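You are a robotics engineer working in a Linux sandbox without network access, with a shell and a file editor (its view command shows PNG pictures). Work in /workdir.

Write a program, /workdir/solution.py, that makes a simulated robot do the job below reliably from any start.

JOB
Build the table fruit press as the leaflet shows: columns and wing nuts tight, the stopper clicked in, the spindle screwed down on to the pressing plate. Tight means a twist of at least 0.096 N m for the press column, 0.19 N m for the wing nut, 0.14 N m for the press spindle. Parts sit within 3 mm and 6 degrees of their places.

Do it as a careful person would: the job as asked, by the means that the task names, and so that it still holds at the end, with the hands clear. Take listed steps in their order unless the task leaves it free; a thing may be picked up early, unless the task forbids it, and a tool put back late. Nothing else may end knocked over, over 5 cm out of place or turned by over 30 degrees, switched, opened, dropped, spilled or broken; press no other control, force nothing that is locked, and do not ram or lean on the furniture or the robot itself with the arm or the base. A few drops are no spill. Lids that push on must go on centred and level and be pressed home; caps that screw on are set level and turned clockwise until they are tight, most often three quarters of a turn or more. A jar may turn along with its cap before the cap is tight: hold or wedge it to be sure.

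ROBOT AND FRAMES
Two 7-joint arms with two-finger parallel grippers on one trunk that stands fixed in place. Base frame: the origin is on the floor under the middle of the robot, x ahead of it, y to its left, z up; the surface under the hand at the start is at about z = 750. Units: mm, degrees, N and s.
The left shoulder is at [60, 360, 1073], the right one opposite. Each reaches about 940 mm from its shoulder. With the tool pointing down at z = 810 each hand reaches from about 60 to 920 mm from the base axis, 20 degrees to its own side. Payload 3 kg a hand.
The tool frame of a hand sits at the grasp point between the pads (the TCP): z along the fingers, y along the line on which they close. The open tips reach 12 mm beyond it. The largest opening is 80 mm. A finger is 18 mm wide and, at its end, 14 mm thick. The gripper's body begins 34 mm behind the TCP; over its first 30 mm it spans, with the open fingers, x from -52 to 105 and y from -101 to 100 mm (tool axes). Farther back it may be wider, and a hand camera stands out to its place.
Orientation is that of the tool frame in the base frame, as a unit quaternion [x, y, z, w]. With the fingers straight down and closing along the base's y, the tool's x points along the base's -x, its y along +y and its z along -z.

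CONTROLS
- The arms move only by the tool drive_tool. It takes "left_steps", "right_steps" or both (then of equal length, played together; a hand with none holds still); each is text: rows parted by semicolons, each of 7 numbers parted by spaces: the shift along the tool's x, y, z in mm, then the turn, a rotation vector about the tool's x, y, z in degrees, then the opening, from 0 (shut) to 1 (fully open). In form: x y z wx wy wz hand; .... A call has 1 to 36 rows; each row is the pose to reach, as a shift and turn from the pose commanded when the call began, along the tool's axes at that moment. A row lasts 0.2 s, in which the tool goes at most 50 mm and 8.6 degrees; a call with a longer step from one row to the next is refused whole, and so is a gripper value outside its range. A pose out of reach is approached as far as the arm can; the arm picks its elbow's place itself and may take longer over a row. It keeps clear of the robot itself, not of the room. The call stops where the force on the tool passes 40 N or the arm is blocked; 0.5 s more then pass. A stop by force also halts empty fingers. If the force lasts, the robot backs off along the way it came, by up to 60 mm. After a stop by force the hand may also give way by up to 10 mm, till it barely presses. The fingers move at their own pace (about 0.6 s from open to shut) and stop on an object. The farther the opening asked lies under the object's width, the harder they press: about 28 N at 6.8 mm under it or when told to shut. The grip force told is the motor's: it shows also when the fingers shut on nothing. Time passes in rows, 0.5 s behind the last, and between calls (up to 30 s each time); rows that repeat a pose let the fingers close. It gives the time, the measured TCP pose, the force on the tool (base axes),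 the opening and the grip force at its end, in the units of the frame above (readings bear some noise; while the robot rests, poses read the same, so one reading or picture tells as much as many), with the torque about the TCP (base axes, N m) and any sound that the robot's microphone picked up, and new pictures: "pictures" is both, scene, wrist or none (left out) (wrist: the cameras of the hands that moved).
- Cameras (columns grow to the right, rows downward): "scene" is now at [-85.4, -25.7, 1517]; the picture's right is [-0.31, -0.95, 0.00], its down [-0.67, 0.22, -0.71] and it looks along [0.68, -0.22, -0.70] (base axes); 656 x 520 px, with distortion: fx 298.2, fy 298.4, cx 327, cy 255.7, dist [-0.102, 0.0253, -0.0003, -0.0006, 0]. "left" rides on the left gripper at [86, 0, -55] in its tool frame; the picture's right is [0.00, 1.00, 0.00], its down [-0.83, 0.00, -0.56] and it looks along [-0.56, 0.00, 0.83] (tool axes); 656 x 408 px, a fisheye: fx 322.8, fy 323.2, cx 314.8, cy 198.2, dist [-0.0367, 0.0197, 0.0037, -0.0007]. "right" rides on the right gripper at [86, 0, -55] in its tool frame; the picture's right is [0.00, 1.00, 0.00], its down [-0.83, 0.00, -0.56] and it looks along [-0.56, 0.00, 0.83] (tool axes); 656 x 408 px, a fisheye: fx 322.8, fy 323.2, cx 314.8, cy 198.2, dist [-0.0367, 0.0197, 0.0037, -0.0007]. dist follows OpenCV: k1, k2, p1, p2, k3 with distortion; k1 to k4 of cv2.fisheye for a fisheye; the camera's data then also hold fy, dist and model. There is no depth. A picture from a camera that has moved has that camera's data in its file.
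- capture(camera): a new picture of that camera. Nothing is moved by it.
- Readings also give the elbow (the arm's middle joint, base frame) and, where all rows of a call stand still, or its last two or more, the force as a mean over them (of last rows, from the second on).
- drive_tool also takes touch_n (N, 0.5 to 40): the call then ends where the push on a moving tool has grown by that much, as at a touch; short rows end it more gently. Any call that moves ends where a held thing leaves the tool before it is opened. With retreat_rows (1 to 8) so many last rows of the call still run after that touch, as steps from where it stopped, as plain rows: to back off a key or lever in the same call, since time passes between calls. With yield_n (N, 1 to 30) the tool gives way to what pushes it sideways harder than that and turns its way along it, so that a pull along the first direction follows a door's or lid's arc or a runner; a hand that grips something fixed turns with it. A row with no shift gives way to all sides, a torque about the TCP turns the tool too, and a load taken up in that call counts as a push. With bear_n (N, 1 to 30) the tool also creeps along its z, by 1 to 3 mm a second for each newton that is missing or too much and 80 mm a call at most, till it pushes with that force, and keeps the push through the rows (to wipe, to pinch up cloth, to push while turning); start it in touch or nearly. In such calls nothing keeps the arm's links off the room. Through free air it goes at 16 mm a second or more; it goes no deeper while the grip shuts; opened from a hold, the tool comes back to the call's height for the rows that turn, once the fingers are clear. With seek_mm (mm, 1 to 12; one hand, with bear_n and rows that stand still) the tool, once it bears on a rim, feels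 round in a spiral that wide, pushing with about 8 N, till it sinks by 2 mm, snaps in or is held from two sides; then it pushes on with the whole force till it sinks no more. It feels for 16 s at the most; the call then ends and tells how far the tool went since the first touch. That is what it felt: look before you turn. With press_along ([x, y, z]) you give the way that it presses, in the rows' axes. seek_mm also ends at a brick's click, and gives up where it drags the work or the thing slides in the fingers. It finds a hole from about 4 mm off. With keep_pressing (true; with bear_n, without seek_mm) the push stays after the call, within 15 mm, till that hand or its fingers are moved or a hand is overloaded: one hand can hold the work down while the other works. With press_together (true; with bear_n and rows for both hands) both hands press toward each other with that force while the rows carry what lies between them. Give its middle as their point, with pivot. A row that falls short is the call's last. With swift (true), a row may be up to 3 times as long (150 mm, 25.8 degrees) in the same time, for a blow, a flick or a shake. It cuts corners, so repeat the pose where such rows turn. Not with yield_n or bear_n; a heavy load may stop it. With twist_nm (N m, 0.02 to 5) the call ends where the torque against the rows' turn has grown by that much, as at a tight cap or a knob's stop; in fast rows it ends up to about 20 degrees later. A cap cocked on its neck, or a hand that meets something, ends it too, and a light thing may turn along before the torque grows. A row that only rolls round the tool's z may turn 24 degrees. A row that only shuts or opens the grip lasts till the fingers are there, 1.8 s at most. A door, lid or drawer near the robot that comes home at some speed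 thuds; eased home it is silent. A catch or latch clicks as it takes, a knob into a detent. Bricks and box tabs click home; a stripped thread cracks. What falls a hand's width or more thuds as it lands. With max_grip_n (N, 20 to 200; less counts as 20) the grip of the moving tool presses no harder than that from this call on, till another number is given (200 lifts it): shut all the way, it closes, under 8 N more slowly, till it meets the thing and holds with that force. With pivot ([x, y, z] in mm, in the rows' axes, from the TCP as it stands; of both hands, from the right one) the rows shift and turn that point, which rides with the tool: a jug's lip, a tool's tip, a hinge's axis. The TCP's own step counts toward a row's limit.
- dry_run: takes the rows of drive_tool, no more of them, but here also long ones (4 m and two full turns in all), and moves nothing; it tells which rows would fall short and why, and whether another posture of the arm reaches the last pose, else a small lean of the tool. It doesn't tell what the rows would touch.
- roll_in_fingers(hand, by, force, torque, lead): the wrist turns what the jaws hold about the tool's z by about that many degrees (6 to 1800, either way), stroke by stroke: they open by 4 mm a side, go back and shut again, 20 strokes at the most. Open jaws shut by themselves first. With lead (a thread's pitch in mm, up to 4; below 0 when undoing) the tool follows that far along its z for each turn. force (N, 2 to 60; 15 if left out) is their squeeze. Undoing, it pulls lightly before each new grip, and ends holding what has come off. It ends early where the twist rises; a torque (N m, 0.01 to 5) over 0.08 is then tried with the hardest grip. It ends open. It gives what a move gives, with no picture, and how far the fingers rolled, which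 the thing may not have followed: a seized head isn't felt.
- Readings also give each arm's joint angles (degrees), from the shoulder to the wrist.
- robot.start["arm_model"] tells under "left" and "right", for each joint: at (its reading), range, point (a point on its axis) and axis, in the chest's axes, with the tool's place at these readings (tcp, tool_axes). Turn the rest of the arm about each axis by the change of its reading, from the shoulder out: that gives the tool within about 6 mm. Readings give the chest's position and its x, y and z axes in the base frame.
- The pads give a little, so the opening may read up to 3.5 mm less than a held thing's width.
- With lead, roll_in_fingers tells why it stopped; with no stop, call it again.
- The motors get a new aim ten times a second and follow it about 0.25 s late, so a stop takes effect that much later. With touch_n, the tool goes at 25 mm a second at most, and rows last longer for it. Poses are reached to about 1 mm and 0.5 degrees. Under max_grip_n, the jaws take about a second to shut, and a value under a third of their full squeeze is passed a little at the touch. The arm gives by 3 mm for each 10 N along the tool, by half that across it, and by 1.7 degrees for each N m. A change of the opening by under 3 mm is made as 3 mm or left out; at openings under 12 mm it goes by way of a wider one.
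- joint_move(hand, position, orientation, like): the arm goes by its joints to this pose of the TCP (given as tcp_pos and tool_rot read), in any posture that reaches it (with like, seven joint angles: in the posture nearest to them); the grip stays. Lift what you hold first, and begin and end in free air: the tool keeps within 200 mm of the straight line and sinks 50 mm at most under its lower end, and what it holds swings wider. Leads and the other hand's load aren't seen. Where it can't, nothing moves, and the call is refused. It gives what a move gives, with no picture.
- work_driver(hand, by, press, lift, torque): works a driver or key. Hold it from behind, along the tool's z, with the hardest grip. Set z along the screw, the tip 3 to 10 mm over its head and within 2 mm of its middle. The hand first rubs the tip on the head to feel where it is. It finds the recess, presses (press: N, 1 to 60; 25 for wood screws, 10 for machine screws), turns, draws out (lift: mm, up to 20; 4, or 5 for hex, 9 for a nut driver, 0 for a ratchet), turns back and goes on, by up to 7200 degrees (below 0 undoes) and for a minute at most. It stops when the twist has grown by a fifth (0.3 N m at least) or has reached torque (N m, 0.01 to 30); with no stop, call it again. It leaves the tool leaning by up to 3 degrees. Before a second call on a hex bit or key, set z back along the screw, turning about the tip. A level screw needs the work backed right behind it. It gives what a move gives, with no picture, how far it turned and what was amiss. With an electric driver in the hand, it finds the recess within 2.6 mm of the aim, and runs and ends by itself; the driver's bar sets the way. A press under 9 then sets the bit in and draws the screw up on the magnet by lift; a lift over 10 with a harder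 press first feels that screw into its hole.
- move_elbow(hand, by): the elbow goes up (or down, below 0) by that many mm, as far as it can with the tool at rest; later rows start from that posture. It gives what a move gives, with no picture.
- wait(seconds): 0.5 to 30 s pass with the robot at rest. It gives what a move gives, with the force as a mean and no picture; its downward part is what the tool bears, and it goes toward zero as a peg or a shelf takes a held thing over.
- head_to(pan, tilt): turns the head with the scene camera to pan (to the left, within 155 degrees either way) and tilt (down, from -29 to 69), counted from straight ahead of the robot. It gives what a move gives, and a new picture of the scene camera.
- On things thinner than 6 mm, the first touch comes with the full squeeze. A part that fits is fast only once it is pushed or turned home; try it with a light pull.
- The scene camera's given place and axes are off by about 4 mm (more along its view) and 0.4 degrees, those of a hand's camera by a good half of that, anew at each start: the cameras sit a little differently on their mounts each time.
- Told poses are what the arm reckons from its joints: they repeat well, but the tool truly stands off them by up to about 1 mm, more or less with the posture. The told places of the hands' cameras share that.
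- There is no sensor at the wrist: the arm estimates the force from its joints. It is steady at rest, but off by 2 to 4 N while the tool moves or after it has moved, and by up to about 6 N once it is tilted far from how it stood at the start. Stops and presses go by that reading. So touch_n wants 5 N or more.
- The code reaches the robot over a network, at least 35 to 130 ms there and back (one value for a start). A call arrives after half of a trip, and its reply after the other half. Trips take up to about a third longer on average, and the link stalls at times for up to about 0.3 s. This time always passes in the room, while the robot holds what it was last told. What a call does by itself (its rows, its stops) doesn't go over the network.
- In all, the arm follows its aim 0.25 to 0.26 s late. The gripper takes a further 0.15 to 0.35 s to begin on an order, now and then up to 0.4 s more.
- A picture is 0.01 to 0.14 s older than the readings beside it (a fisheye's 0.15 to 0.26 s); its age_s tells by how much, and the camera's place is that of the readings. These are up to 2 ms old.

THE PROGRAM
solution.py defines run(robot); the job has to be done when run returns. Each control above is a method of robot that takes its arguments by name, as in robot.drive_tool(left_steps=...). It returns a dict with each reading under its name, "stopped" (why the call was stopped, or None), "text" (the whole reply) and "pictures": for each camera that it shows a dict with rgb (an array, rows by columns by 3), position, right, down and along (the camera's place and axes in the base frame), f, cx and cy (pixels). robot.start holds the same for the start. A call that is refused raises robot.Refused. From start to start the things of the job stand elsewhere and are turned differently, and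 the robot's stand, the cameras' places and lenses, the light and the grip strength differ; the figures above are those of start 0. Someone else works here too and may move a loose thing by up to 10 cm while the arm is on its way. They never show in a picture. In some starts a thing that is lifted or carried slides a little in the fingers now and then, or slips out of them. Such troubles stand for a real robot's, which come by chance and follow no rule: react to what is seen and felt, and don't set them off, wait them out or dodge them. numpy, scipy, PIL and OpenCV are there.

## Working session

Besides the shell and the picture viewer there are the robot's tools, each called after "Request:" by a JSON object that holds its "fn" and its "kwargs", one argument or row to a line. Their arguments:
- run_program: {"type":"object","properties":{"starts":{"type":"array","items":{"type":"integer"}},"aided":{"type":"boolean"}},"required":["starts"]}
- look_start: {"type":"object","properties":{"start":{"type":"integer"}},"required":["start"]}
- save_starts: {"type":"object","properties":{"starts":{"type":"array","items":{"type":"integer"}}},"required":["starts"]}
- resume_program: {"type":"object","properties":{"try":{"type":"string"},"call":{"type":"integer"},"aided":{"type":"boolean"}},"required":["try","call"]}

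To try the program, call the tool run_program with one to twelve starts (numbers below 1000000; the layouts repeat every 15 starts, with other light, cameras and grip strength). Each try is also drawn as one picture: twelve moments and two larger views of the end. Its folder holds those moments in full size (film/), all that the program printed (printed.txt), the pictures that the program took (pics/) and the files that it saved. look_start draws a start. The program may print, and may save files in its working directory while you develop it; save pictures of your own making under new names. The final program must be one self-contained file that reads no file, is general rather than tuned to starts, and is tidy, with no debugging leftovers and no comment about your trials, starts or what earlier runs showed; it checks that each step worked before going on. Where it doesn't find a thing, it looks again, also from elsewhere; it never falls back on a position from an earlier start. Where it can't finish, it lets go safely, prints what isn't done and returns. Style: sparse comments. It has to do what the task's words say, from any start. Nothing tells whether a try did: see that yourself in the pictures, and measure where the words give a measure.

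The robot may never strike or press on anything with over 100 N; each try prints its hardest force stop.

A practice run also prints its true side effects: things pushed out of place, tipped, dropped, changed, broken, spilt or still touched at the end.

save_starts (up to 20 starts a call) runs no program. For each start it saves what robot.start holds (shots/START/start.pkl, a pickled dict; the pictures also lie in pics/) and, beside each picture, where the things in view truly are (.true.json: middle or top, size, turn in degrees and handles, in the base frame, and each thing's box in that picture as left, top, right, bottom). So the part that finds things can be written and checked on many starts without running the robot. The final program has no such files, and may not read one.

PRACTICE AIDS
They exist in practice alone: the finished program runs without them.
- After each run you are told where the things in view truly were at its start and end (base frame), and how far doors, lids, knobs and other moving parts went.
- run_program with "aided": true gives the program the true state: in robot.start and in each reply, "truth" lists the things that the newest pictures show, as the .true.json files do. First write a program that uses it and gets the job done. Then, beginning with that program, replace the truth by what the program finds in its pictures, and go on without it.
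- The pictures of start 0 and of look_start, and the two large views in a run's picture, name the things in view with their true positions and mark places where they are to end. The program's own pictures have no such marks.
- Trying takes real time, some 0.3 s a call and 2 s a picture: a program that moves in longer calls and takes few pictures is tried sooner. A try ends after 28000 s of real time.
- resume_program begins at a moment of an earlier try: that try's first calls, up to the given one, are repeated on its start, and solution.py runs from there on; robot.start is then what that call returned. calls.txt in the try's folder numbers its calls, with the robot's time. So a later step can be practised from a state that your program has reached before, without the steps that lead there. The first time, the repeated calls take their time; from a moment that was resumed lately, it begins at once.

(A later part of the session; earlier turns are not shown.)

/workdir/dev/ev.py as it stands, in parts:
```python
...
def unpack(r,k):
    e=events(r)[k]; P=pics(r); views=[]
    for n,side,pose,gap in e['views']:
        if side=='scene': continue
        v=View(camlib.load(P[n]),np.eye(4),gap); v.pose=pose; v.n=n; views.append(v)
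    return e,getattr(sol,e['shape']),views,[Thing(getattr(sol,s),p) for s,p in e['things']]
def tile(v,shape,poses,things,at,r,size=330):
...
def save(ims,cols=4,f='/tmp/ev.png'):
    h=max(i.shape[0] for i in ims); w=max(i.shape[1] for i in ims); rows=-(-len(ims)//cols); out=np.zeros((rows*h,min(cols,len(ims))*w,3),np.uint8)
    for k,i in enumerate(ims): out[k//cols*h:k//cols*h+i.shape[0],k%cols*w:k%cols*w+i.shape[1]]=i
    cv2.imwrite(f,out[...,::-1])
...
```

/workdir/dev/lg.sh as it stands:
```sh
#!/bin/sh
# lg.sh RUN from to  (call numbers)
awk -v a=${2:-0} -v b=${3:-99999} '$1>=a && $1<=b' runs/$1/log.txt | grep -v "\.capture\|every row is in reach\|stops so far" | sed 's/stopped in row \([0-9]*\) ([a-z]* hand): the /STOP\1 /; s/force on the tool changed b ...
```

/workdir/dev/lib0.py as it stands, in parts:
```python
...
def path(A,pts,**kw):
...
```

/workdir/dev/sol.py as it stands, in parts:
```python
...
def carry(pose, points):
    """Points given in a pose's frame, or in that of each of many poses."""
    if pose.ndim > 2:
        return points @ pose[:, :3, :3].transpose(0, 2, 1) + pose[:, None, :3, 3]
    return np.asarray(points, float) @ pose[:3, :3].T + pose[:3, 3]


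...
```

```bash
cd /workdir; cat runs/030_start403/printed.txt | tail -22; n=$(grep "PRINT" runs/030_start403/log.txt | head -1 | awk '{print $1}'); echo $n; W=190 sh dev/lg.sh 030_start403 $((n-14)) $((n+75)) | grep -v "fit:see_load\|travel/go.*g80\|look/travel"
```

```text
469 slat: it left the fingers
577 slat: it does not sit right
942 slat: no hand gets at it
980 slat: no hand gets at it
1017 slat: no hand gets at it
1081 slat: no hand gets at it
1157 slat: no hand gets at it
1194 slat: no hand gets at it
1232 slat: no hand gets at it
1269 slat: no hand gets at it
1306 slat: no hand gets at it
1374 slat: no hand gets at it
1411 slat: no hand gets at it
1444 Stopped: the slat could not be mounted
1447 Not done: slat, hoop, plate, bar, nut, nut, spindle
352
 338 453.5 .l enter/align n1 [641 20 885.9] L0 Y54 g8.2 F [0 0 0] T-0.10 q [25, 34, 5, 98, -3, 48, 86] 
 339 455.4 .l enter/feel n6 [640.8 20.6 865.3] L0 Y54 g8.2 F [-1 -1 0] T-0.08 q [26, 36, 4, 98, -3, 46, 86] STOP6 touch
 339 455.4 < enter True left -0.9
 340 456.8 .l let_go/fingers n2 [640.8 20.6 865.3] L0 Y54 g20.2 F [-1 -1 0] T-0.08 q [26, 36, 4, 98, -3, 46, 86] 
 341 458.2 .l let_go/back_off n4 [641 20.3 900.1] L0 Y54 g20.2 F [0 -1 -1] T-0.04 q [26, 32, 5, 97, -3, 49, 86] 
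 341 458.2 > confirm slat
 342 458.2 EV62 inspect SLAT 0.31 [640 20.3 785.1] t0.0 y144 d[-0.1 0 -0.6] r[0 0 0.1] 
 342 458.2 < confirm True 
 342 458.2 real 955 cpu 85 MB 230
 342 458.2 > advance slat
 342 458.2 > make_ready slat
 342 458.2 > plan slat
 343 458.2 LEG left c1.0 [657.3 223 845.9] L8 Y-90 -> seat[696.4 38.1 866.6] L7 Y-18 grip[0 -0.4 81 ] w8.4 short0
 343 458.2 > pick slat
 345 462.3 .l travel/go n15 [658.1 218.5 880.3] L7 Y-90 g20.2 F [1 -2 0] T-0.03 q [-1, 27, 17, 110, -20, 46, -61] 
 346 462.3 EV63 fit:pick SLAT 0.00 [657.8 222.5 765 ] t0.4 y-1 d[0.4 -0.8 0 ] r[0.4 0 -0.9] 
 346 462.3 still True
 347 463.3 .l pick/lower_round n1 [657.9 218.3 869.6] L8 Y-91 g20.2 F [1 -2 -0] T-0.01 q [0, 28, 16, 110, -22, 45, -60] 
 348 465.2 .l lower_round/feel n6 [657.6 222 845.8] L8 Y-91 g20.2 F [0 -1 0] T0.00 q [0, 31, 15, 110, -23, 43, -59] 
 349 466.6 .l pick/shut n2 [657.6 222 845.8] L8 Y-91 g8.2 F [0 -1 -0] T-0.01 q [0, 31, 15, 110, -23, 43, -59] 
 350 467.6 .l transfer/pick n2 [657.6 221.3 869.4] L8 Y-91 g8.2 F [1 -1 -2] T-0.01 q [-1, 28, 16, 111, -22, 45, -61] 
 350 467.6 > put
 352 469.0 .l travel/go n17 [657.1 222.3 981.3] L8 Y-91 g0.0 F [2 0 -1] T-0.01 q [-2, 18, 19, 108, -16, 57, -65] STOP3 held thing left the tool; the commanded pose is now the measured one 
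 352 469.0 PRINT slat: it left the fingers
 353 470.6 .l free_hand/fingers n2 [657.2 222 981.5] L8 Y-91 g13.9 F [2 0 -1] T-0.01 q [-2, 18, 19, 108, -16, 57, -65] 
 354 472.0 .l free_hand/back_off n4 [657.1 217.4 1016.3] L8 Y-91 g13.9 F [0 -2 -2] T-0.10 q [-2, 16, 19, 106, -14, 61, -66] 
 354 472.0 > advance slat
 354 472.0 > make_ready slat
 354 472.0 > find slat
 356 473.9 .l travel/go n6 [649.7 247.9 903.6] L0 Y-75 g79.6 F [0 -2 -0] T-0.07 q [-5, 22, 16, 116, -9, 42, -57] 
 359 477.4 .l travel/go n13 [637.8 203.7 904.3] L0 Y45 g79.6 F [0 -1 -1] T-0.05 q [15, 21, 0, 116, 0, 42, 59] 
 360 477.4 EV64 close_in SLAT 0.49 [658.3 222.4 765.7] t0.6 y-1 
 360 477.4 > plan slat
 361 477.4 LEG left c0.9 [657.6 222.6 846.7] L7 Y-91 -> seat[696.4 38.1 866.6] L7 Y-18 grip[0 -0.4 81 ] w8.4 short0
 361 477.4 > pick slat
 363 481.8 .l travel/go n14 [658.1 218.2 881.3] L7 Y-92 g20.2 F [-1 -1 0] T0.03 q [0, 27, 15, 111, -19, 45, -63] 
 364 481.8 EV65 fit:pick SLAT 0.00 [658.3 222.5 765.7] t0.6 y-1 d[0 0.1 0 ] r[0 0 -0] 
 364 481.8 still True
 365 482.7 .l pick/lower_round n1 [657.5 219.8 870.4] L7 Y-92 g20.2 F [-2 0 1] T0.02 q [0, 28, 15, 111, -20, 44, -62] 
 366 484.5 .l lower_round/feel n6 [657.4 222.5 847.3] L7 Y-92 g20.2 F [0 -1 0] T-0.01 q [0, 30, 14, 111, -21, 41, -62] 
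 367 485.7 .l pick/shut n2 [657.3 222.5 847.3] L7 Y-92 g8.2 F [0 -1 0] T-0.03 q [0, 30, 14, 111, -21, 41, -62] 
 368 486.7 .l transfer/pick n2 [657.5 222.9 870.8] L7 Y-92 g8.2 F [-1 0 -0] T-0.10 q [0, 28, 15, 111, -20, 44, -63] 
 368 486.7 > put
 370 490.6 .l travel/go n16 [697.1 38.3 892.4] L7 Y-18 g8.2 F [-1 -1 -3] T-0.09 q [18, 45, 11, 76, -7, 66, 12] 
 371 490.6 EV66 see_load SLAT 0.09 [696.7 38.6 810.8] t0.1 y72 d[0 0 0] r[0 0 0] 
 371 490.6 > enter
 372 491.6 .l enter/align n1 [696.9 37.4 886.9] L7 Y-18 g8.2 F [-2 -2 -1] T-0.09 q [18, 46, 11, 76, -7, 65, 12] 
 373 493.5 .l enter/feel n6 [696.9 37.4 868.9] L7 Y-18 g8.2 F [0 -2 1] T0.02 q [18, 47, 11, 76, -8, 64, 12] STOP6 touch
 374 494.8 .l enter/feel n2 [696.9 37.4 868.9] L7 Y-18 g8.2 F [0 -2 1] T0.03 q [18, 47, 11, 76, -8, 64, 12] STOP2 touch
 374 494.8 < enter True left 1.7
 375 496.2 .l let_go/fingers n2 [696.9 37.3 868.9] L7 Y-18 g20.2 F [0 -2 0] T0.02 q [18, 47, 11, 76, -8, 64, 12] 
 376 497.6 .l let_go/back_off n4 [701.5 36.2 903.7] L7 Y-18 g20.2 F [0 -1 -1] T-0.04 q [18, 45, 11, 74, -7, 68, 12] 
 376 497.6 > confirm slat
 377 497.6 EV68 inspect SLAT 0.47 [696.3 37.4 785.3] t0.4 y72 d[-0.2 -0.4 -0.3] r[0.4 -0.2 0.3] 
 377 497.6 < confirm True 
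 377 497.6 real 991 cpu 87 MB 230
 377 497.6 > advance slat
 377 497.6 > make_ready slat
 377 497.6 > plan slat
 378 497.6 LEG left c1.0 [601.3 223 845.9] L8 Y-90 -> seat[665.2 37.7 866.6] L8 Y-162 grip[0 -0.4 81 ] w8.4 short0
 378 497.6 > pick slat
 380 500.9 .l travel/go n11 [601.6 218.4 880.8] L8 Y-90 g20.2 F [0 1 -0] T-0.04 q [0, 19, 16, 123, -19, 41, -59] 
 381 500.9 EV69 fit:pick SLAT 0.00 [602.3 223 765 ] t0.7 y-1 d[0.9 -0.4 0 ] r[0 -0.7 -0.4] 
 381 500.9 still True
 382 502.0 .l pick/lower_round n1 [601.5 219.2 870.3] L8 Y-91 g20.2 F [-2 0 0] T0.02 q [0, 20, 16, 123, -20, 39, -59] 
 383 503.8 .l lower_round/feel n6 [600.9 222.7 845.2] L8 Y-91 g20.2 F [0 -1 0] T0.06 q [0, 23, 14, 123, -22, 36, -57] 
 384 505.1 .l pick/shut n2 [601 222.8 845.2] L7 Y-91 g8.2 F [0 -1 0] T0.07 q [0, 23, 14, 123, -22, 36, -57] 
 385 506.1 .l transfer/pick n2 [601 223.1 868.9] L8 Y-91 g8.2 F [0 -2 -1] T-0.02 q [0, 20, 15, 123, -20, 39, -59] 
 385 506.1 > put
 387 509.8 .l travel/go n15 [665.1 37.8 959.9] L7 Y-162 g8.2 F [-1 -2 -0] T-0.01 q [5, 30, 27, 97, -23, 52, -118] 
 388 509.8 EV70 see_load SLAT 0.09 [665 37.6 879.6] t0.3 y-72 d[0 0 0] r[0 0 0] 
 389 510.8 .l transfer/put n1 [664.2 37.7 960.2] L7 Y-162 g8.2 F [-1 -2 0] T-0.05 q [5, 30, 27, 97, -23, 52, -118] 
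 390 512.6 .l transfer/put n6 [664.3 38.1 891.8] L7 Y-162 g8.2 F [-2 -2 1] T-0.03 q [7, 36, 24, 98, -28, 45, -115] 
 391 512.6 EV72 see_load SLAT 0.09 [664.4 38.5 811.5] t0.2 y-72 d[0 0 0] r[0 0 0] 
 391 512.6 > enter
 392 513.6 .l enter/align n1 [664.3 37.7 885.2] L7 Y-162 g8.2 F [-2 -1 1] T0.03 q [7, 36, 24, 98, -28, 45, -115] 
 393 515.5 .l enter/feel n6 [664.5 37.1 865.1] L7 Y-162 g8.2 F [-1 -1 0] T0.05 q [8, 38, 23, 98, -29, 43, -114] STOP6 touch
 393 515.5 < enter True left -0.8
 394 516.7 .l let_go/fingers n2 [664.5 37.2 865.1] L7 Y-162 g20.2 F [-1 -1 0] T0.05 q [8, 38, 23, 98, -29, 43, -114] 
 395 518.1 .l let_go/back_off n4 [659.7 35.8 899.3] L7 Y-162 g20.2 F [-1 -1 -1] T-0.03 q [7, 35, 25, 99, -27, 46, -115] 
 395 518.1 > confirm slat
 396 518.1 EV74 inspect SLAT 0.19 [664.1 37.5 785.8] t0.1 y-72 d[0 0.1 0.2] r[-0.1 0 0.4] 
 396 518.1 < confirm True 
 396 518.1 real 1014 cpu 88 MB 230
 396 518.1 > advance slat
 396 518.1 > make_ready slat
 396 518.1 > plan slat
 397 518.1 LEG left c2.6 [657.3 178.1 845.8] L15 Y-90 -> seat[695.5 -57.6 866.6] L15 Y-162 grip[0 0.8 80.9] w8.4 short0
 397 518.1 > pick slat
 399 521.4 .l travel/go n11 [657.9 187.2 879.7] L15 Y-90 g20.2 F [-1 -3 -1] T0.01 q [-8, 28, 23, 114, 6, 36, -83] 
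 400 521.4 EV75 fit:pick SLAT 0.00 [657.2 177.2 764.9] t0.6 y-1 d[-0.1 -0.1 0 ] r[0.6 0.1 -0.9] 
 400 521.4 still True
 401 522.3 .l pick/lower_round n1 [658.1 183.6 869.4] L14 Y-91 g20.2 F [-1 -1 -1] T-0.03 q [-7, 29, 22, 113, 5, 36, -83] 
 402 524.1 .l lower_round/feel n6 [657.1 176.3 845.7] L14 Y-91 g20.2 F [-1 -1 1] T-0.04 q [-6, 32, 22, 113, 4, 33, -82] 
 403 525.5 .l pick/shut n2 [657 176.4 845.5] L14 Y-91 g8.4 F [-1 -1 2] T-0.04 q [-6, 32, 22, 113, 4, 33, -82] 
 404 526.5 .l transfer/pick n2 [657.1 176.5 869.7] L14 Y-91 g8.4 F [-1 -3 -1] T0.06 q [-7, 29, 22, 113, 5, 35, -82] 
 404 526.5 > put
 406 530.5 .l travel/go n16 [693.9 -57.6 960.1] L15 Y-162 g8.4 F [0 0 -3] T-0.01 q [18, 62, 30, 39, -15, 90, -125] 
 407 530.5 EV76 see_load SLAT 0.09 [694 -57.6 879.5] t0.0 y-72 d[0 0 0] r[0 0 0] 
 408 531.5 .l transfer/put n1 [696 -56.7 959.8] L15 Y-162 g8.4 F [-2 -1 -2] T-0.02 q [18, 63, 30, 38, -15, 91, -125] 
 409 533.4 .l transfer/put n6 [695.4 -56.5 892.6] L15 Y-162 g8.4 F [0 0 -3] T-0.11 q [16, 65, 30, 46, -15, 82, -125] 
 410 533.4 EV78 see_load SLAT 0.09 [695.6 -56.4 812 ] t0.2 y-72 d[0 0 0] r[0 0 0] 
 410 533.4 > enter
 411 534.5 .l enter/align n1 [695.4 -57.6 885.3] L15 Y-162 g8.4 F [0 -1 -2] T-0.08 q [17, 65, 30, 46, -15, 81, -125] 
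 412 535.2 .l enter/align n1 [694 -56.2 885.5] L15 Y-162 g8.4 F [1 -2 -2] T-0.12 q [16, 65, 30, 47, -15, 81, -125] 
 413 537.2 .l enter/feel n6 [695.1 -56.5 865.5] L15 Y-162 g8.4 F [-1 -3 -0] T-0.10 q [16, 66, 29, 47, -15, 79, -126] STOP6 touch
 413 537.2 < enter True left -0.7
 414 538.6 .l let_go/fingers n2 [695.1 -56.5 865.4] L15 Y-162 g20.4 F [-2 -3 -1] T-0.09 q [16, 66, 29, 47, -15, 79, -126] 
 415 540.0 .l let_go/back_off n4 [701.7 -52.6 899.3] L15 Y-162 g20.4 F [-2 -1 -3] T-0.05 q [17, 66, 29, 42, -15, 84, -126] 
 415 540.0 > confirm slat
 416 540.0 EV80 inspect SLAT 0.44 [694.8 -56.8 785.4] t0.5 y-72 d[0 0.2 -0.2] r[0.2 -0.4 0.1] 
 416 540.0 < confirm True 
 416 540.0 real 1041 cpu 88 MB 230
 416 540.0 > advance slat
 416 540.0 > make_ready slat
 416 540.0 > plan slat
 418 544.4 .l park/go n16 [379.7 540.1 1099.3] L0 Y0 g20.4 F [-1 -3 -1] T0.01 q [-39, -34, 8, 146, 5, 67, -34] 
 419 544.4 LEG right c0.8 [601.3 177 845.9] L8 Y90 -> seat[720.6 19.5 866.6] L8 Y126 grip[0 -0.4 81 ] w8.4 short0
 419 544.4 > pick slat
 421 549.0 .r travel/go n18 [599.6 173.6 880.7] L7 Y90 g20.4 F [1 0 -0] T0.07 q [36, 47, 9, 76, -2, 50, -45] 
 422 549.0 EV81 fit:pick SLAT 0.00 [602.1 177.1 765 ] t0.4 y0 d[0.8 -0.3 0 ] r[0.4 0 0.5] 
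 422 549.0 still True
 423 550.1 .r pick/lower_round n1 [601.7 173.2 869.2] L8 Y90 g20.4 F [0 0 1] T0.14 q [36, 49, 9, 76, -2, 49, -46] 
 424 551.9 .r lower_round/feel n6 [602.1 175.9 845.8] L8 Y90 g20.4 F [0 1 1] T0.08 q [36, 51, 9, 75, -2, 47, -46] 
 425 553.3 .r pick/shut n2 [602.2 175.9 846 ] L8 Y90 g8.2 F [0 1 1] T0.09 q [36, 51, 9, 75, -2, 47, -46] 
 426 554.3 .r transfer/pick n2 [601.9 176.1 870.2] L8 Y90 g8.2 F [1 0 -0] T0.01 q [36, 49, 10, 75, -2, 49, -46] 
 426 554.3 > put
```

```bash
cd /workdir; grep -H " see_load " runs/02[6-9]*/log.txt runs/030*/log.txt | grep " 0.09 " | grep -v "d\[0. 0. 0.\]\|d\[-*0\. *-*0\. *-*0\.\]" | grep -v "030_start405" | sed 's/runs\///; s/\/log.txt:/ /; s/  */ /g' | awk '{k=$1 $6; if(k!=p) print; p=k}' | sed 's/see_load//; s/0.09 \[[^]]*\]//' | cut -c1-120 | head -50
```

```text
026_start313 266 362.0 EV55  SLAT  t29.9 y144 d[-22.8 -31.9 -3.1] r[-24.4 17.5 -0. ] 
030_start403 429 558.0 EV82  SLAT  t12.0 y35 d[ 9.4 -13.3 1.7] r[-9.8 -6.9 -0. ] 
030_start404 701 1076.1 EV135  SPINDLE  t0.3 y-120 d[ -0. 0. -10.] r[0. 0. 0.] 
030_start408 238 345.7 EV40  SLAT  t0.3 y36 d[-0. -0. -6.] r[0. 0. 0.] 
```

```bash
cd /workdir; W=190 sh dev/lg.sh 030_start403 427 500 | grep -v "fit:see_load\|travel/go.*g7[0-9]\|look/travel"; W=190 sh dev/lg.sh 030_start403 500 3000 | grep "PRINT\|close_in\|LEG\|> drag\|> clear\|inspect" | head -60
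```

```text
 428 558.0 .r travel/go n15 [720.1 19.9 963.1] L8 Y125 g8.2 F [0 0 0] T0.08 q [18, 48, 15, 63, -4, 70, -94] 
 429 558.0 EV82 see_load SLAT 0.09 [729.2 7.2 883.7] t12.0 y35 d[9.4 -13.3 1.7] r[-9.8 -6.9 0 ] 
 430 559.6 .r transfer/put n4 [721.8 20.4 964.6] L19 Y126 g8.2 F [0 -1 -1] T0.02 q [14, 51, 20, 58, 3, 74, -100] 
 431 559.6 EV84 see_load SLAT 0.09 [732.1 6.7 883.3] t13.6 y36 d[20.5 -27.7 -2.1] r[-20.5 -15.1 -0.1] 
 432 561.2 .r transfer/put n4 [722 19.5 966.2] L33 Y126 g8.2 F [2 -1 -1] T0.23 q [9, 57, 25, 52, 11, 80, -104] 
 433 561.2 EV86 see_load SLAT 0.09 [710.2 35.6 887.8] t13.4 y36 d[9.1 -12.4 -5.5] r[-9.7 -7.1 0 ] 
 434 563.0 .r transfer/put n4 [722 20.6 969 ] L20 Y126 g8.2 F [0 0 -0] T0.09 q [13, 51, 20, 58, 3, 75, -100] 
 434 563.0 > enter
 435 564.8 .r enter/align n6 [722.1 21.3 885.8] L19 Y126 g9.0 F [3 2 2] T0.20 q [13, 56, 19, 62, 3, 66, -101] 
 436 565.6 .r enter/align n1 [721.8 21.2 885.5] L20 Y126 g9.0 F [4 2 2] T0.21 q [13, 56, 19, 62, 3, 66, -101] 
 437 567.3 .r enter/feel n6 [722.3 21.1 873.9] L19 Y126 g9.0 F [4 2 2] T0.25 q [14, 56, 18, 63, 4, 64, -103] STOP6 touch
 438 568.6 .r enter/feel n3 [722.6 20.8 873.6] L20 Y126 g9.0 F [5 3 1] T0.12 q [14, 56, 18, 62, 4, 64, -103] STOP3 touch
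 438 568.6 < enter True left 7.0
 439 570.0 .r let_go/fingers n2 [720.6 19.9 873.6] L19 Y126 g19.9 F [2 1 -0] T0.22 q [14, 56, 18, 62, 4, 65, -102] 
 440 571.4 .r let_go/back_off n4 [727.8 10.2 906.2] L19 Y126 g19.9 F [2 0 -1] T0.23 q [14, 55, 18, 61, 4, 69, -102] 
 440 571.4 > confirm slat
 441 571.4 EV88 inspect SLAT 0.22 [721.4 21.9 805.4] t0.4 y17 d[0.2 0.3 19.7] r[-0.3 -0.2 -19.4] 
 447 577.0 EV89 inspect SLAT 0.12 [721.2 21.5 785.7] t0.0 y36 d[0 0 0] r[0 0 -0] 
 447 577.0 < confirm False 
 447 577.0 PRINT slat: it does not sit right
 448 578.4 .r free_hand/fingers n2 [711.2 23.8 913.3] L0 Y-15 g79.6 F [0 0 1] T0.15 q [37, 48, -11, 69, 9, 62, 41] 
 449 579.8 .r free_hand/back_off n4 [711.7 23.8 948.1] L0 Y-15 g79.6 F [0 0 1] T0.07 q [39, 46, -13, 68, 10, 66, 40] 
 449 579.8 > advance slat
 449 579.8 > make_ready slat
 449 579.8 > find slat
 455 584.5 EV90 close_in SLAT 0.25 [674.6 94.4 916.6] t64.5 y-33 
 460 608.7 .r park/go n16 [378.9 -539.3 1099.2] L0 Y0 g79.6 F [0 1 -0] T0.11 q [-7, -35, -19, 146, -11, 68, -18] 
 462 612.5 .l travel/go n15 [720.9 46.8 938.3] L0 Y-90 g80.0 F [-1 -2 -1] T-0.02 q [2, 44, 31, 78, -24, 63, -52] 
 463 612.5 EV91 close_in SLAT 0.24 [754.8 -0.4 813.4] t100.9 y44 
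 465 642.1 .l park/go n15 [379.1 539.5 1099.8] L0 Y0 g80.0 F [-1 -1 -2] T-0.07 q [-39, -34, 9, 146, 5, 67, -34] 
 488 661.0 .r park/go n14 [378.4 -540.5 1099.1] L0 Y0 g79.6 F [2 1 -1] T0.13 q [-4, -36, -21, 146, -13, 68, -17] 
 490 663.9 .l travel/go n11 [590.6 307.8 921.2] L0 Y-45 g80.0 F [-1 0 -1] T0.01 q [-20, 11, 26, 130, -7, 40, -34] 
 493 665.5 .l travel/go n4 [551.8 186.9 920.3] L0 Y-60 g80.0 F [-1 -2 -2] T-0.03 q [-13, 9, 32, 132, -8, 39, -34] 
 496 667.5 .l travel/go n6 [782 166.1 920.2] L0 Y-60 g80.0 F [-1 0 -0] T-0.09 q [-2, 48, 25, 72, -20, 64, -35] 
 499 669.4 .l travel/go n5 [770.7 357.7 920.5] L0 Y-45 g80.0 F [-1 -2 -1] T0.07 q [-16, 39, 21, 86, -15, 57, -36] 
 511 694.9 EV93 close_in SLAT 0.28 [782.3 -186.7 795.2] t106.7 y55 
 517 716.7 EV94 close_in SLAT 0.31 [863.6 -328.5 761.6] t8.9 y-89 
 523 747.9 EV95 close_in SLAT 0.23 [870.6 -314.4 760.4] t90.0 y1 
 529 779.7 EV96 close_in SLAT 0.30 [645.4 -154.7 920.2] t74.3 y132 
 535 802.2 EV97 close_in SLAT 0.28 [702.5 65.5 797.6] t81.0 y43 
 541 823.4 EV98 close_in SLAT 0.23 [643.6 121 814.3] t113.9 y91 
 587 907.9 EV100 close_in SLAT 0.34 [754.5 -1.4 810.8] t99.0 y43 
 597 942.5 EV101 close_in SLAT 0.27 [702 64.2 797.5] t80.5 y42 
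 597 942.5 > clear_round slat
 597 942.5 > drag slat
 597 942.5 PRINT slat: no hand gets at it
 605 980.1 EV102 close_in SLAT 0.43 [702.2 65.6 797.6] t81.3 y43 
 605 980.1 > clear_round slat
 605 980.1 > drag slat
 605 980.1 PRINT slat: no hand gets at it
 613 1017.7 EV103 close_in SLAT 0.40 [702 65.4 797.6] t81.5 y43 
 613 1017.7 > clear_round slat
 613 1017.7 > drag slat
 613 1017.7 PRINT slat: no hand gets at it
 621 1055.3 EV104 close_in SLAT 0.37 [702.1 65.7 797.6] t81.4 y43 
 627 1081.3 EV105 close_in SLAT 0.37 [702.6 65.2 797.5] t80.4 y43 
 627 1081.3 > clear_round slat
 627 1081.3 > drag slat
 627 1081.3 PRINT slat: no hand gets at it
 635 1119.8 EV106 close_in SLAT 0.39 [702.2 65.8 797.6] t81.2 y43 
 643 1157.1 EV107 close_in SLAT 0.35 [702.9 64.6 797.5] t80.3 y44 
 643 1157.1 > clear_round slat
 643 1157.1 > drag slat
 643 1157.1 PRINT slat: no hand gets at it
 651 1194.6 EV108 close_in SLAT 0.42 [702 63.6 797.6] t81.0 y43 
 651 1194.6 > clear_round slat
 651 1194.6 > drag slat
 651 1194.6 PRINT slat: no hand gets at it
 659 1232.1 EV109 close_in SLAT 0.42 [754.8 -1.3 810.8] t99.0 y-137 
 659 1232.1 > clear_round slat
 659 1232.1 > drag slat
 659 1232.1 PRINT slat: no hand gets at it
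 667 1269.5 EV110 close_in SLAT 0.40 [701.9 63.6 797.6] t81.0 y43 
 667 1269.5 > clear_round slat
 667 1269.5 > drag slat
 667 1269.5 PRINT slat: no hand gets at it
 675 1306.9 EV111 close_in SLAT 0.41 [702 63.3 797.6] t80.5 y43 
 675 1306.9 > clear_round slat
 675 1306.9 > drag slat
 675 1306.9 PRINT slat: no hand gets at it
 683 1344.4 EV112 close_in SLAT 0.38 [702 63.3 797.6] t81.0 y43 
 689 1374.2 EV113 close_in SLAT 0.37 [755 -1 811.3] t99.3 y-137 
 689 1374.2 > clear_round slat
 689 1374.2 > drag slat
 689 1374.2 PRINT slat: no hand gets at it
 697 1411.6 EV114 close_in SLAT 0.42 [701.5 64 797.6] t80.6 y43 
 697 1411.6 > clear_round slat
 697 1411.6 > drag slat
 697 1411.6 PRINT slat: no hand gets at it
 699 1444.1 PRINT Stopped: the slat could not be mounted
 701 1447.9 PRINT Not done: slat, hoop, plate, bar, nut, nut, spindle
```

```bash
cd /workdir; python3 dev/ev.py 030_start403 82:75 84:75 86:75 88:75 102:90:2 109:90:2; ls runs/030_start403/film | head -20
```

```text
00_0s.png
01_40s.png
02_103s.png
03_144s.png
04_205s.png
05_294s.png
06_409s.png
07_560s.png
08_848s.png
09_1049s.png
10_1263s.png
11_1448s.png
```

View /tmp/ev.png

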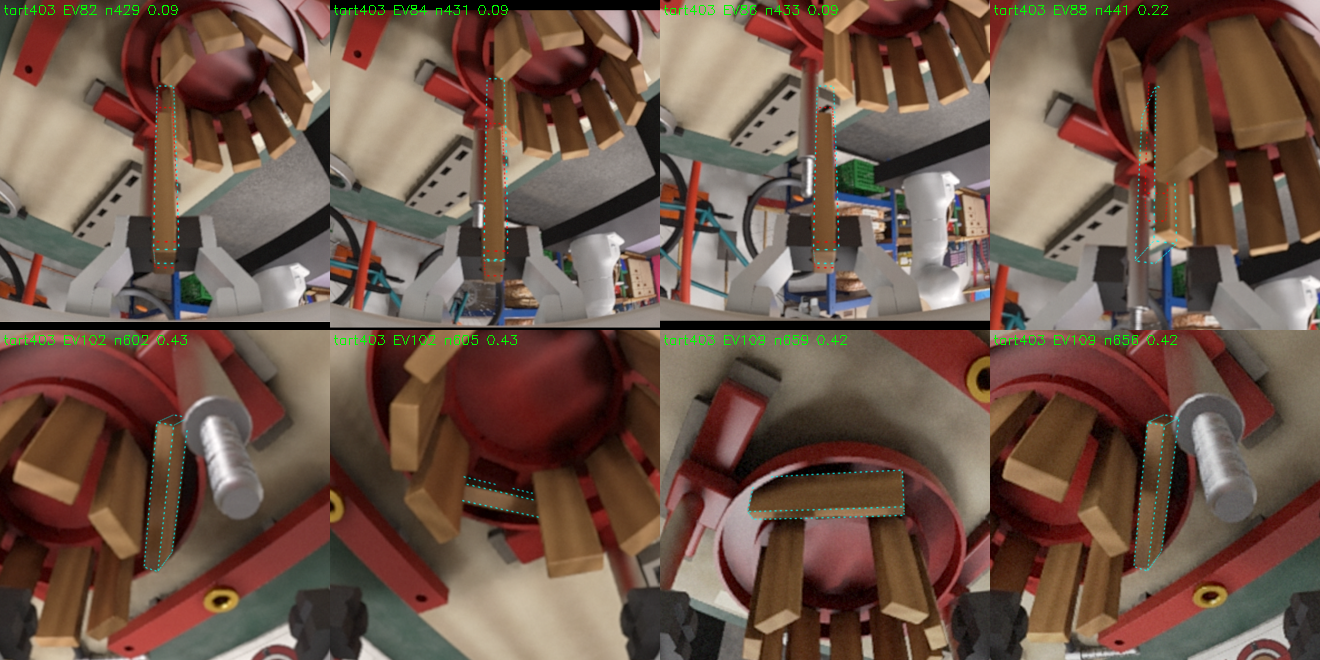

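```bash
cd /workdir; sed -n 1,135p src/30_vision.py; tail -12 dev/ev.py
```

```text
# ---------------------------------------------------------------- pictures

BINS = 8
LENS_SPREAD = (4, 4, 4, 0.5, 0.5, 0.5)


def pierced(points, eye, planes):
    """Which lines of sight from the points to the eye pass through one of the solids."""
    if not len(planes) or not len(points):
        return np.zeros(len(points), bool)
    flat = planes.reshape(-1, 4).astype(np.float32)
    near = (points.astype(np.float32) @ flat[:, :3].T + flat[:, 3] + 0.5).reshape(len(points), *planes.shape[:2])
    far = (flat[:, :3] @ eye.astype(np.float32) + flat[:, 3] + 0.5).reshape(planes.shape[:2])
    crossing = near / (near - far + 1e-9)
    enter = np.where(near > 0, np.where(far < 0, crossing, 2), 0).max(2)
    leave = np.where(far > 0, crossing, 1).min(2)
    return (enter < leave).any(1)


class View:
    """A picture from a hand's camera, with the edges in it."""

    def __init__(self, picture, correction=np.eye(4), gap=None):
        self.rgb = np.ascontiguousarray(picture['rgb'])
        self.focal = float(picture['f']), float(picture.get('fy', picture['f']))
        self.centre = float(picture['cx']), float(picture['cy'])
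        self.dist = [float(k) for k in picture['dist']]
        self.fisheye = picture.get('model') == 'fisheye'
        axes = Rotation.from_matrix(np.array([picture[k] for k in ('right', 'down', 'along')]).T).as_matrix()
        self.told = frame(picture['position'], axes)
        self.pose = self.told @ correction
        self.gap, self.hand = gap, []
        if gap is not None:
            tool = self.told @ inverse(LENS)
            self.hand = [Thing(PALM, tool)] + [Thing(FINGER, tool @ finger) for finger in fingers(gap - 1)]
        self.hidden = self.strange = self.gaps = self.chance = None

    @property
    def eye(self):
        return self.pose[:3, 3]

    def pixels(self, local):
        x, y, z = local[..., 0], local[..., 1], local[..., 2]
        k, r = self.dist, np.sqrt(x * x + y * y) + 1e-6
        if self.fisheye:
            angle = np.minimum(np.arctan2(r, z), 1.5)
            s = angle * angle
            bent = angle * (1 + s * (k[0] + s * (k[1] + s * (k[2] + s * k[3]))))
        else:
            slope = np.minimum(r / np.maximum(z, 1e-6), 2)
            s = slope * slope
            bent = slope * (1 + s * (k[0] + s * (k[1] + s * k[4])))
        return np.stack([side * (bent / r) * f + c for side, f, c in zip((x, y), self.focal, self.centre)], -1)

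    def project(self, points):
        return self.pixels((points - self.eye) @ self.pose[:3, :3])

    def inside(self, uv, border=5):
        u, v, (rows, columns) = uv[..., 0], uv[..., 1], self.rgb.shape[:2]
        return ((u > border) & (u < columns - 1 - border) & (v > border) & (v < rows - 1 - border)
                & ((u - self.centre[0]) ** 2 + (v - self.centre[1]) ** 2 < (345 - border) ** 2))

    def cell(self, uv):
        return (np.clip(uv[..., 1] + 0.5, 0, self.rgb.shape[0] - 1).astype(int),
                np.clip(uv[..., 0] + 0.5, 0, self.rgb.shape[1] - 1).astype(int))

    def shows(self, point):
        uv = self.project(point)
        return self.inside(uv, 12) and not self.hidden[self.cell(uv)]

    def blockers(self, things, at, radius):
        """The planes of the solids that may stand between the camera and a ball."""
        found = [np.zeros((0, 18, 4))]
        for thing in things + self.hand:
            planes = thing.shape.planes @ inverse(thing.pose)
            ends = planes @ np.array([[*at, 1], [*self.eye, 1]]).T
            steps = np.linspace(0, 1, 25)
            distance = (ends[..., :1] * (1 - steps) + ends[..., 1:] * steps).max(1)
            found.append(planes[(distance < radius * (1 - steps) + norm(at - self.eye) / 48).any(1)])
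        return np.concatenate(found)

    def outline(self, shape, pose, blockers=None, most=None):
        """The visible edge points of a shape: places, directions and lengths."""
        edges = shape.edges
        eye = carry(inverse(pose), self.eye)
        sight = eye - edges[:, :3]
        one, two = (sight * edges[:, 6:9]).sum(1) > 0, (sight * edges[:, 9:12]).sum(1) > 0
        edges = edges[(one != two) | (one & (edges[:, 12] > 0))]
        stride = -(-len(edges) // most) if most and len(edges) else 1
        edges = edges[::stride]
        points = carry(pose, edges[:, :3])
        keep = self.inside(self.project(points))
        if blockers is not None:
            keep[keep] = ~pierced(points[keep], self.eye, np.r_[shape.planes @ inverse(pose), blockers])
        return points[keep], edges[keep, 3:6] @ pose[:3, :3].T, edges[keep, 13] * stride

    def across(self, points, directions):
        """Pixels of edge points, the unit normals there, and pixels to the millimetre along the edge."""
        uv = self.project(points)
        along = (self.project(points + 0.1 * directions) - uv) * 10
        scale = norm(along, axis=-1) + 1e-9
        return uv, along[..., ::-1] * [-1, 1] / scale[..., None], scale

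    def trace(self, uv, normals, reach):
        """How far along each normal the picture has its edge, and how clear that edge is."""
        steps = np.arange(-reach - 2, reach + 2.1, 0.5)
        profile = 0
        for side in (-1, 0, 1):
            grid = uv[:, None] + normals[:, None] * steps[:, None] + side * (normals[:, ::-1] * [-1, 1])[:, None]
            profile = profile + cv2.remap(self.rgb, grid.astype(np.float32), None, cv2.INTER_LINEAR) / 3
        slope = norm(gaussian_filter1d(profile, 1.4, axis=1, order=1), axis=2)
        contrast = slope / (profile.mean((1, 2))[:, None] + 40)
        peak = (slope[:, 1:-1] >= slope[:, :-2]) & (slope[:, 1:-1] > slope[:, 2:]) & (abs(steps[1:-1]) <= reach)
        worth = peak * np.sqrt(contrast[:, 1:-1]) * np.exp(-(steps[1:-1] / reach) ** 2)
        rows, best = np.arange(len(uv)), worth.argmax(1) + 1
        a, b, c = slope[rows, best - 1], slope[rows, best], slope[rows, best + 1]
        offset = steps[best] + 0.5 * np.clip((a - c) / (2 * (a - 2 * b + c) - 1e-9), -1, 1)
        return offset, np.clip(contrast[rows, best] / 0.03 - 0.35, 0, 1) * (worth.max(1) > 0)

    def gradients(self):
        soft = cv2.GaussianBlur(self.rgb.astype(np.float32), (0, 0), 0.8)
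        level = cv2.blur(soft.mean(2), (5, 5))[..., None] + 40
        return [cv2.Sobel(soft, cv2.CV_32F, *order, scale=0.125) / level for order in ((1, 0), (0, 1))]

    def steepness(self):
        """For each direction, how clear an edge of it each pixel is, from 0 to 1."""
        gx, gy = self.gradients()
        levels = np.array([norm(gx * x + gy * y, axis=2) for x, y, _ in (heading(180 * k / BINS).tolist() for k in range(BINS))])
        levels = np.clip((levels - 0.6 * np.roll(levels, BINS // 2, 0)) / 0.032 - 0.2, 0, 1)
        return np.array([cv2.GaussianBlur(cv2.dilate(level, np.ones((2, 2), np.uint8)), (0, 0), 0.6) for level in levels])

    def edges(self):
    for k,i in enumerate(ims): out[k//cols*h:k//cols*h+i.shape[0],k%cols*w:k%cols*w+i.shape[1]]=i
    cv2.imwrite(f,out[...,::-1])
if __name__=='__main__':
    ims=[]; run=None
    for a in sys.argv[1:]:
        if '_' in a: run=a; continue
        k,*r=a.split(':'); e,shape,views,things=unpack(run,int(k)); p=e['p1'] if e['p1'] is not None else e['p0']
        at=carry(p,shape.middle)
        for v in sorted([v for v in views if v.inside(v.project(at))],key=lambda v:norm(v.eye-at))[:int(r[1]) if len(r)>1 else 3]:
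            im=tile(v,shape,[(e['p0'],(255,0,0)),(e['p1'],(0,255,255))],things,at,float(r[0]) if r and r[0] else shape.radius*1.3+14)
            cv2.putText(im,'%s EV%s n%d %.2f'%(run[-7:],k,v.n,e['score']),(3,14),0,.45,(0,255,0),1); ims.append(im)
    save(ims)
```

```bash
cd /workdir; cat > dev/t53.py <<'EOF'
"""t53.py RUN EV... : held part: planned hold (red) and estimate (cyan), large"""
import sys
sys.path.insert(0,'/workdir/dev')
from ev import *
ims=[]
for a in sys.argv[1:]:
    if '_' in a: run=a; continue
    e,shape,views,things=unpack(run,int(a)); v=views[0]
    at=carry(e['p0'],shape.middle)
    ims.append(tile(v,shape,[(e['p0'],(255,0,0)),(e['p1'],(0,255,255))],[],at,shape.radius*0.9+6,440))
save(ims,3)
EOF
python3 dev/t53.py 030_start403 78 82 86; grep -n "see_load\|slid" dev/wrap.py
```

```text
46:_view, _slid, _locate, _fit, _agree, _still, _insp = Arm.view, slid, locate, fit, agreement, View.still_shows, Job.inspect
49:def w(shape, pose, pads, view, price): r = _slid(shape, pose, pads, view, price); _ev('see_load', shape, [view], [], pose, r, price); return r
50:slid = w
```

View /tmp/ev.png

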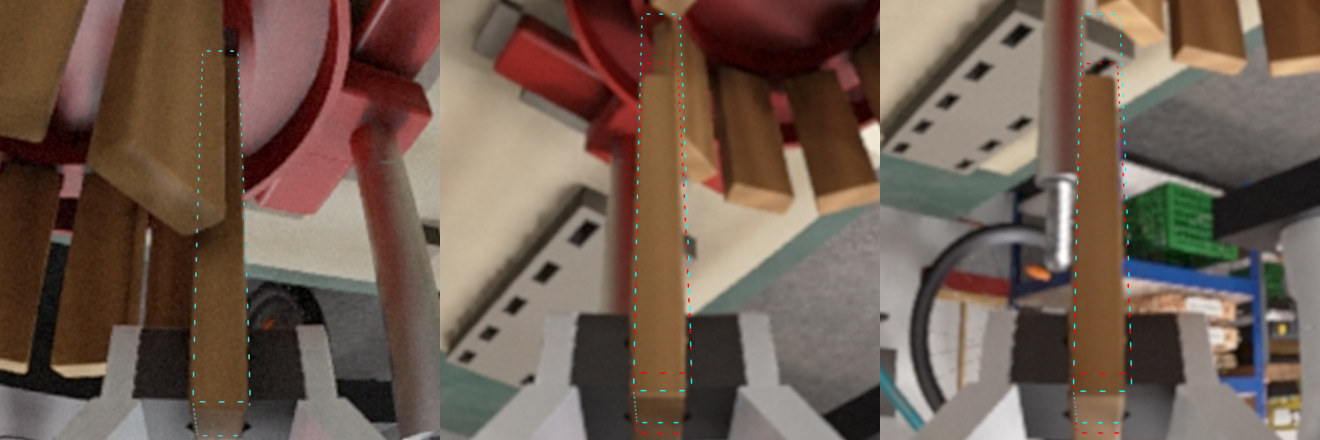

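```bash
cd /workdir; python3 dev/t53.py 030_start403 81 026_start313 55 030_start408 40 030_start404 135 030_start405 24 030_start403 70; ls -d runs/0* | sed 's/_start.*//' | uniq -c | tail -8; du -sh runs; df -h /workdir | tail -1
```

```text
      1 runs/023
      1 runs/024
      1 runs/025
     12 runs/026
      1 runs/027
     10 runs/028
      4 runs/029
     12 runs/030
1.8G	runs
/dev/vda        252G  3.3G   78G   5% /
```

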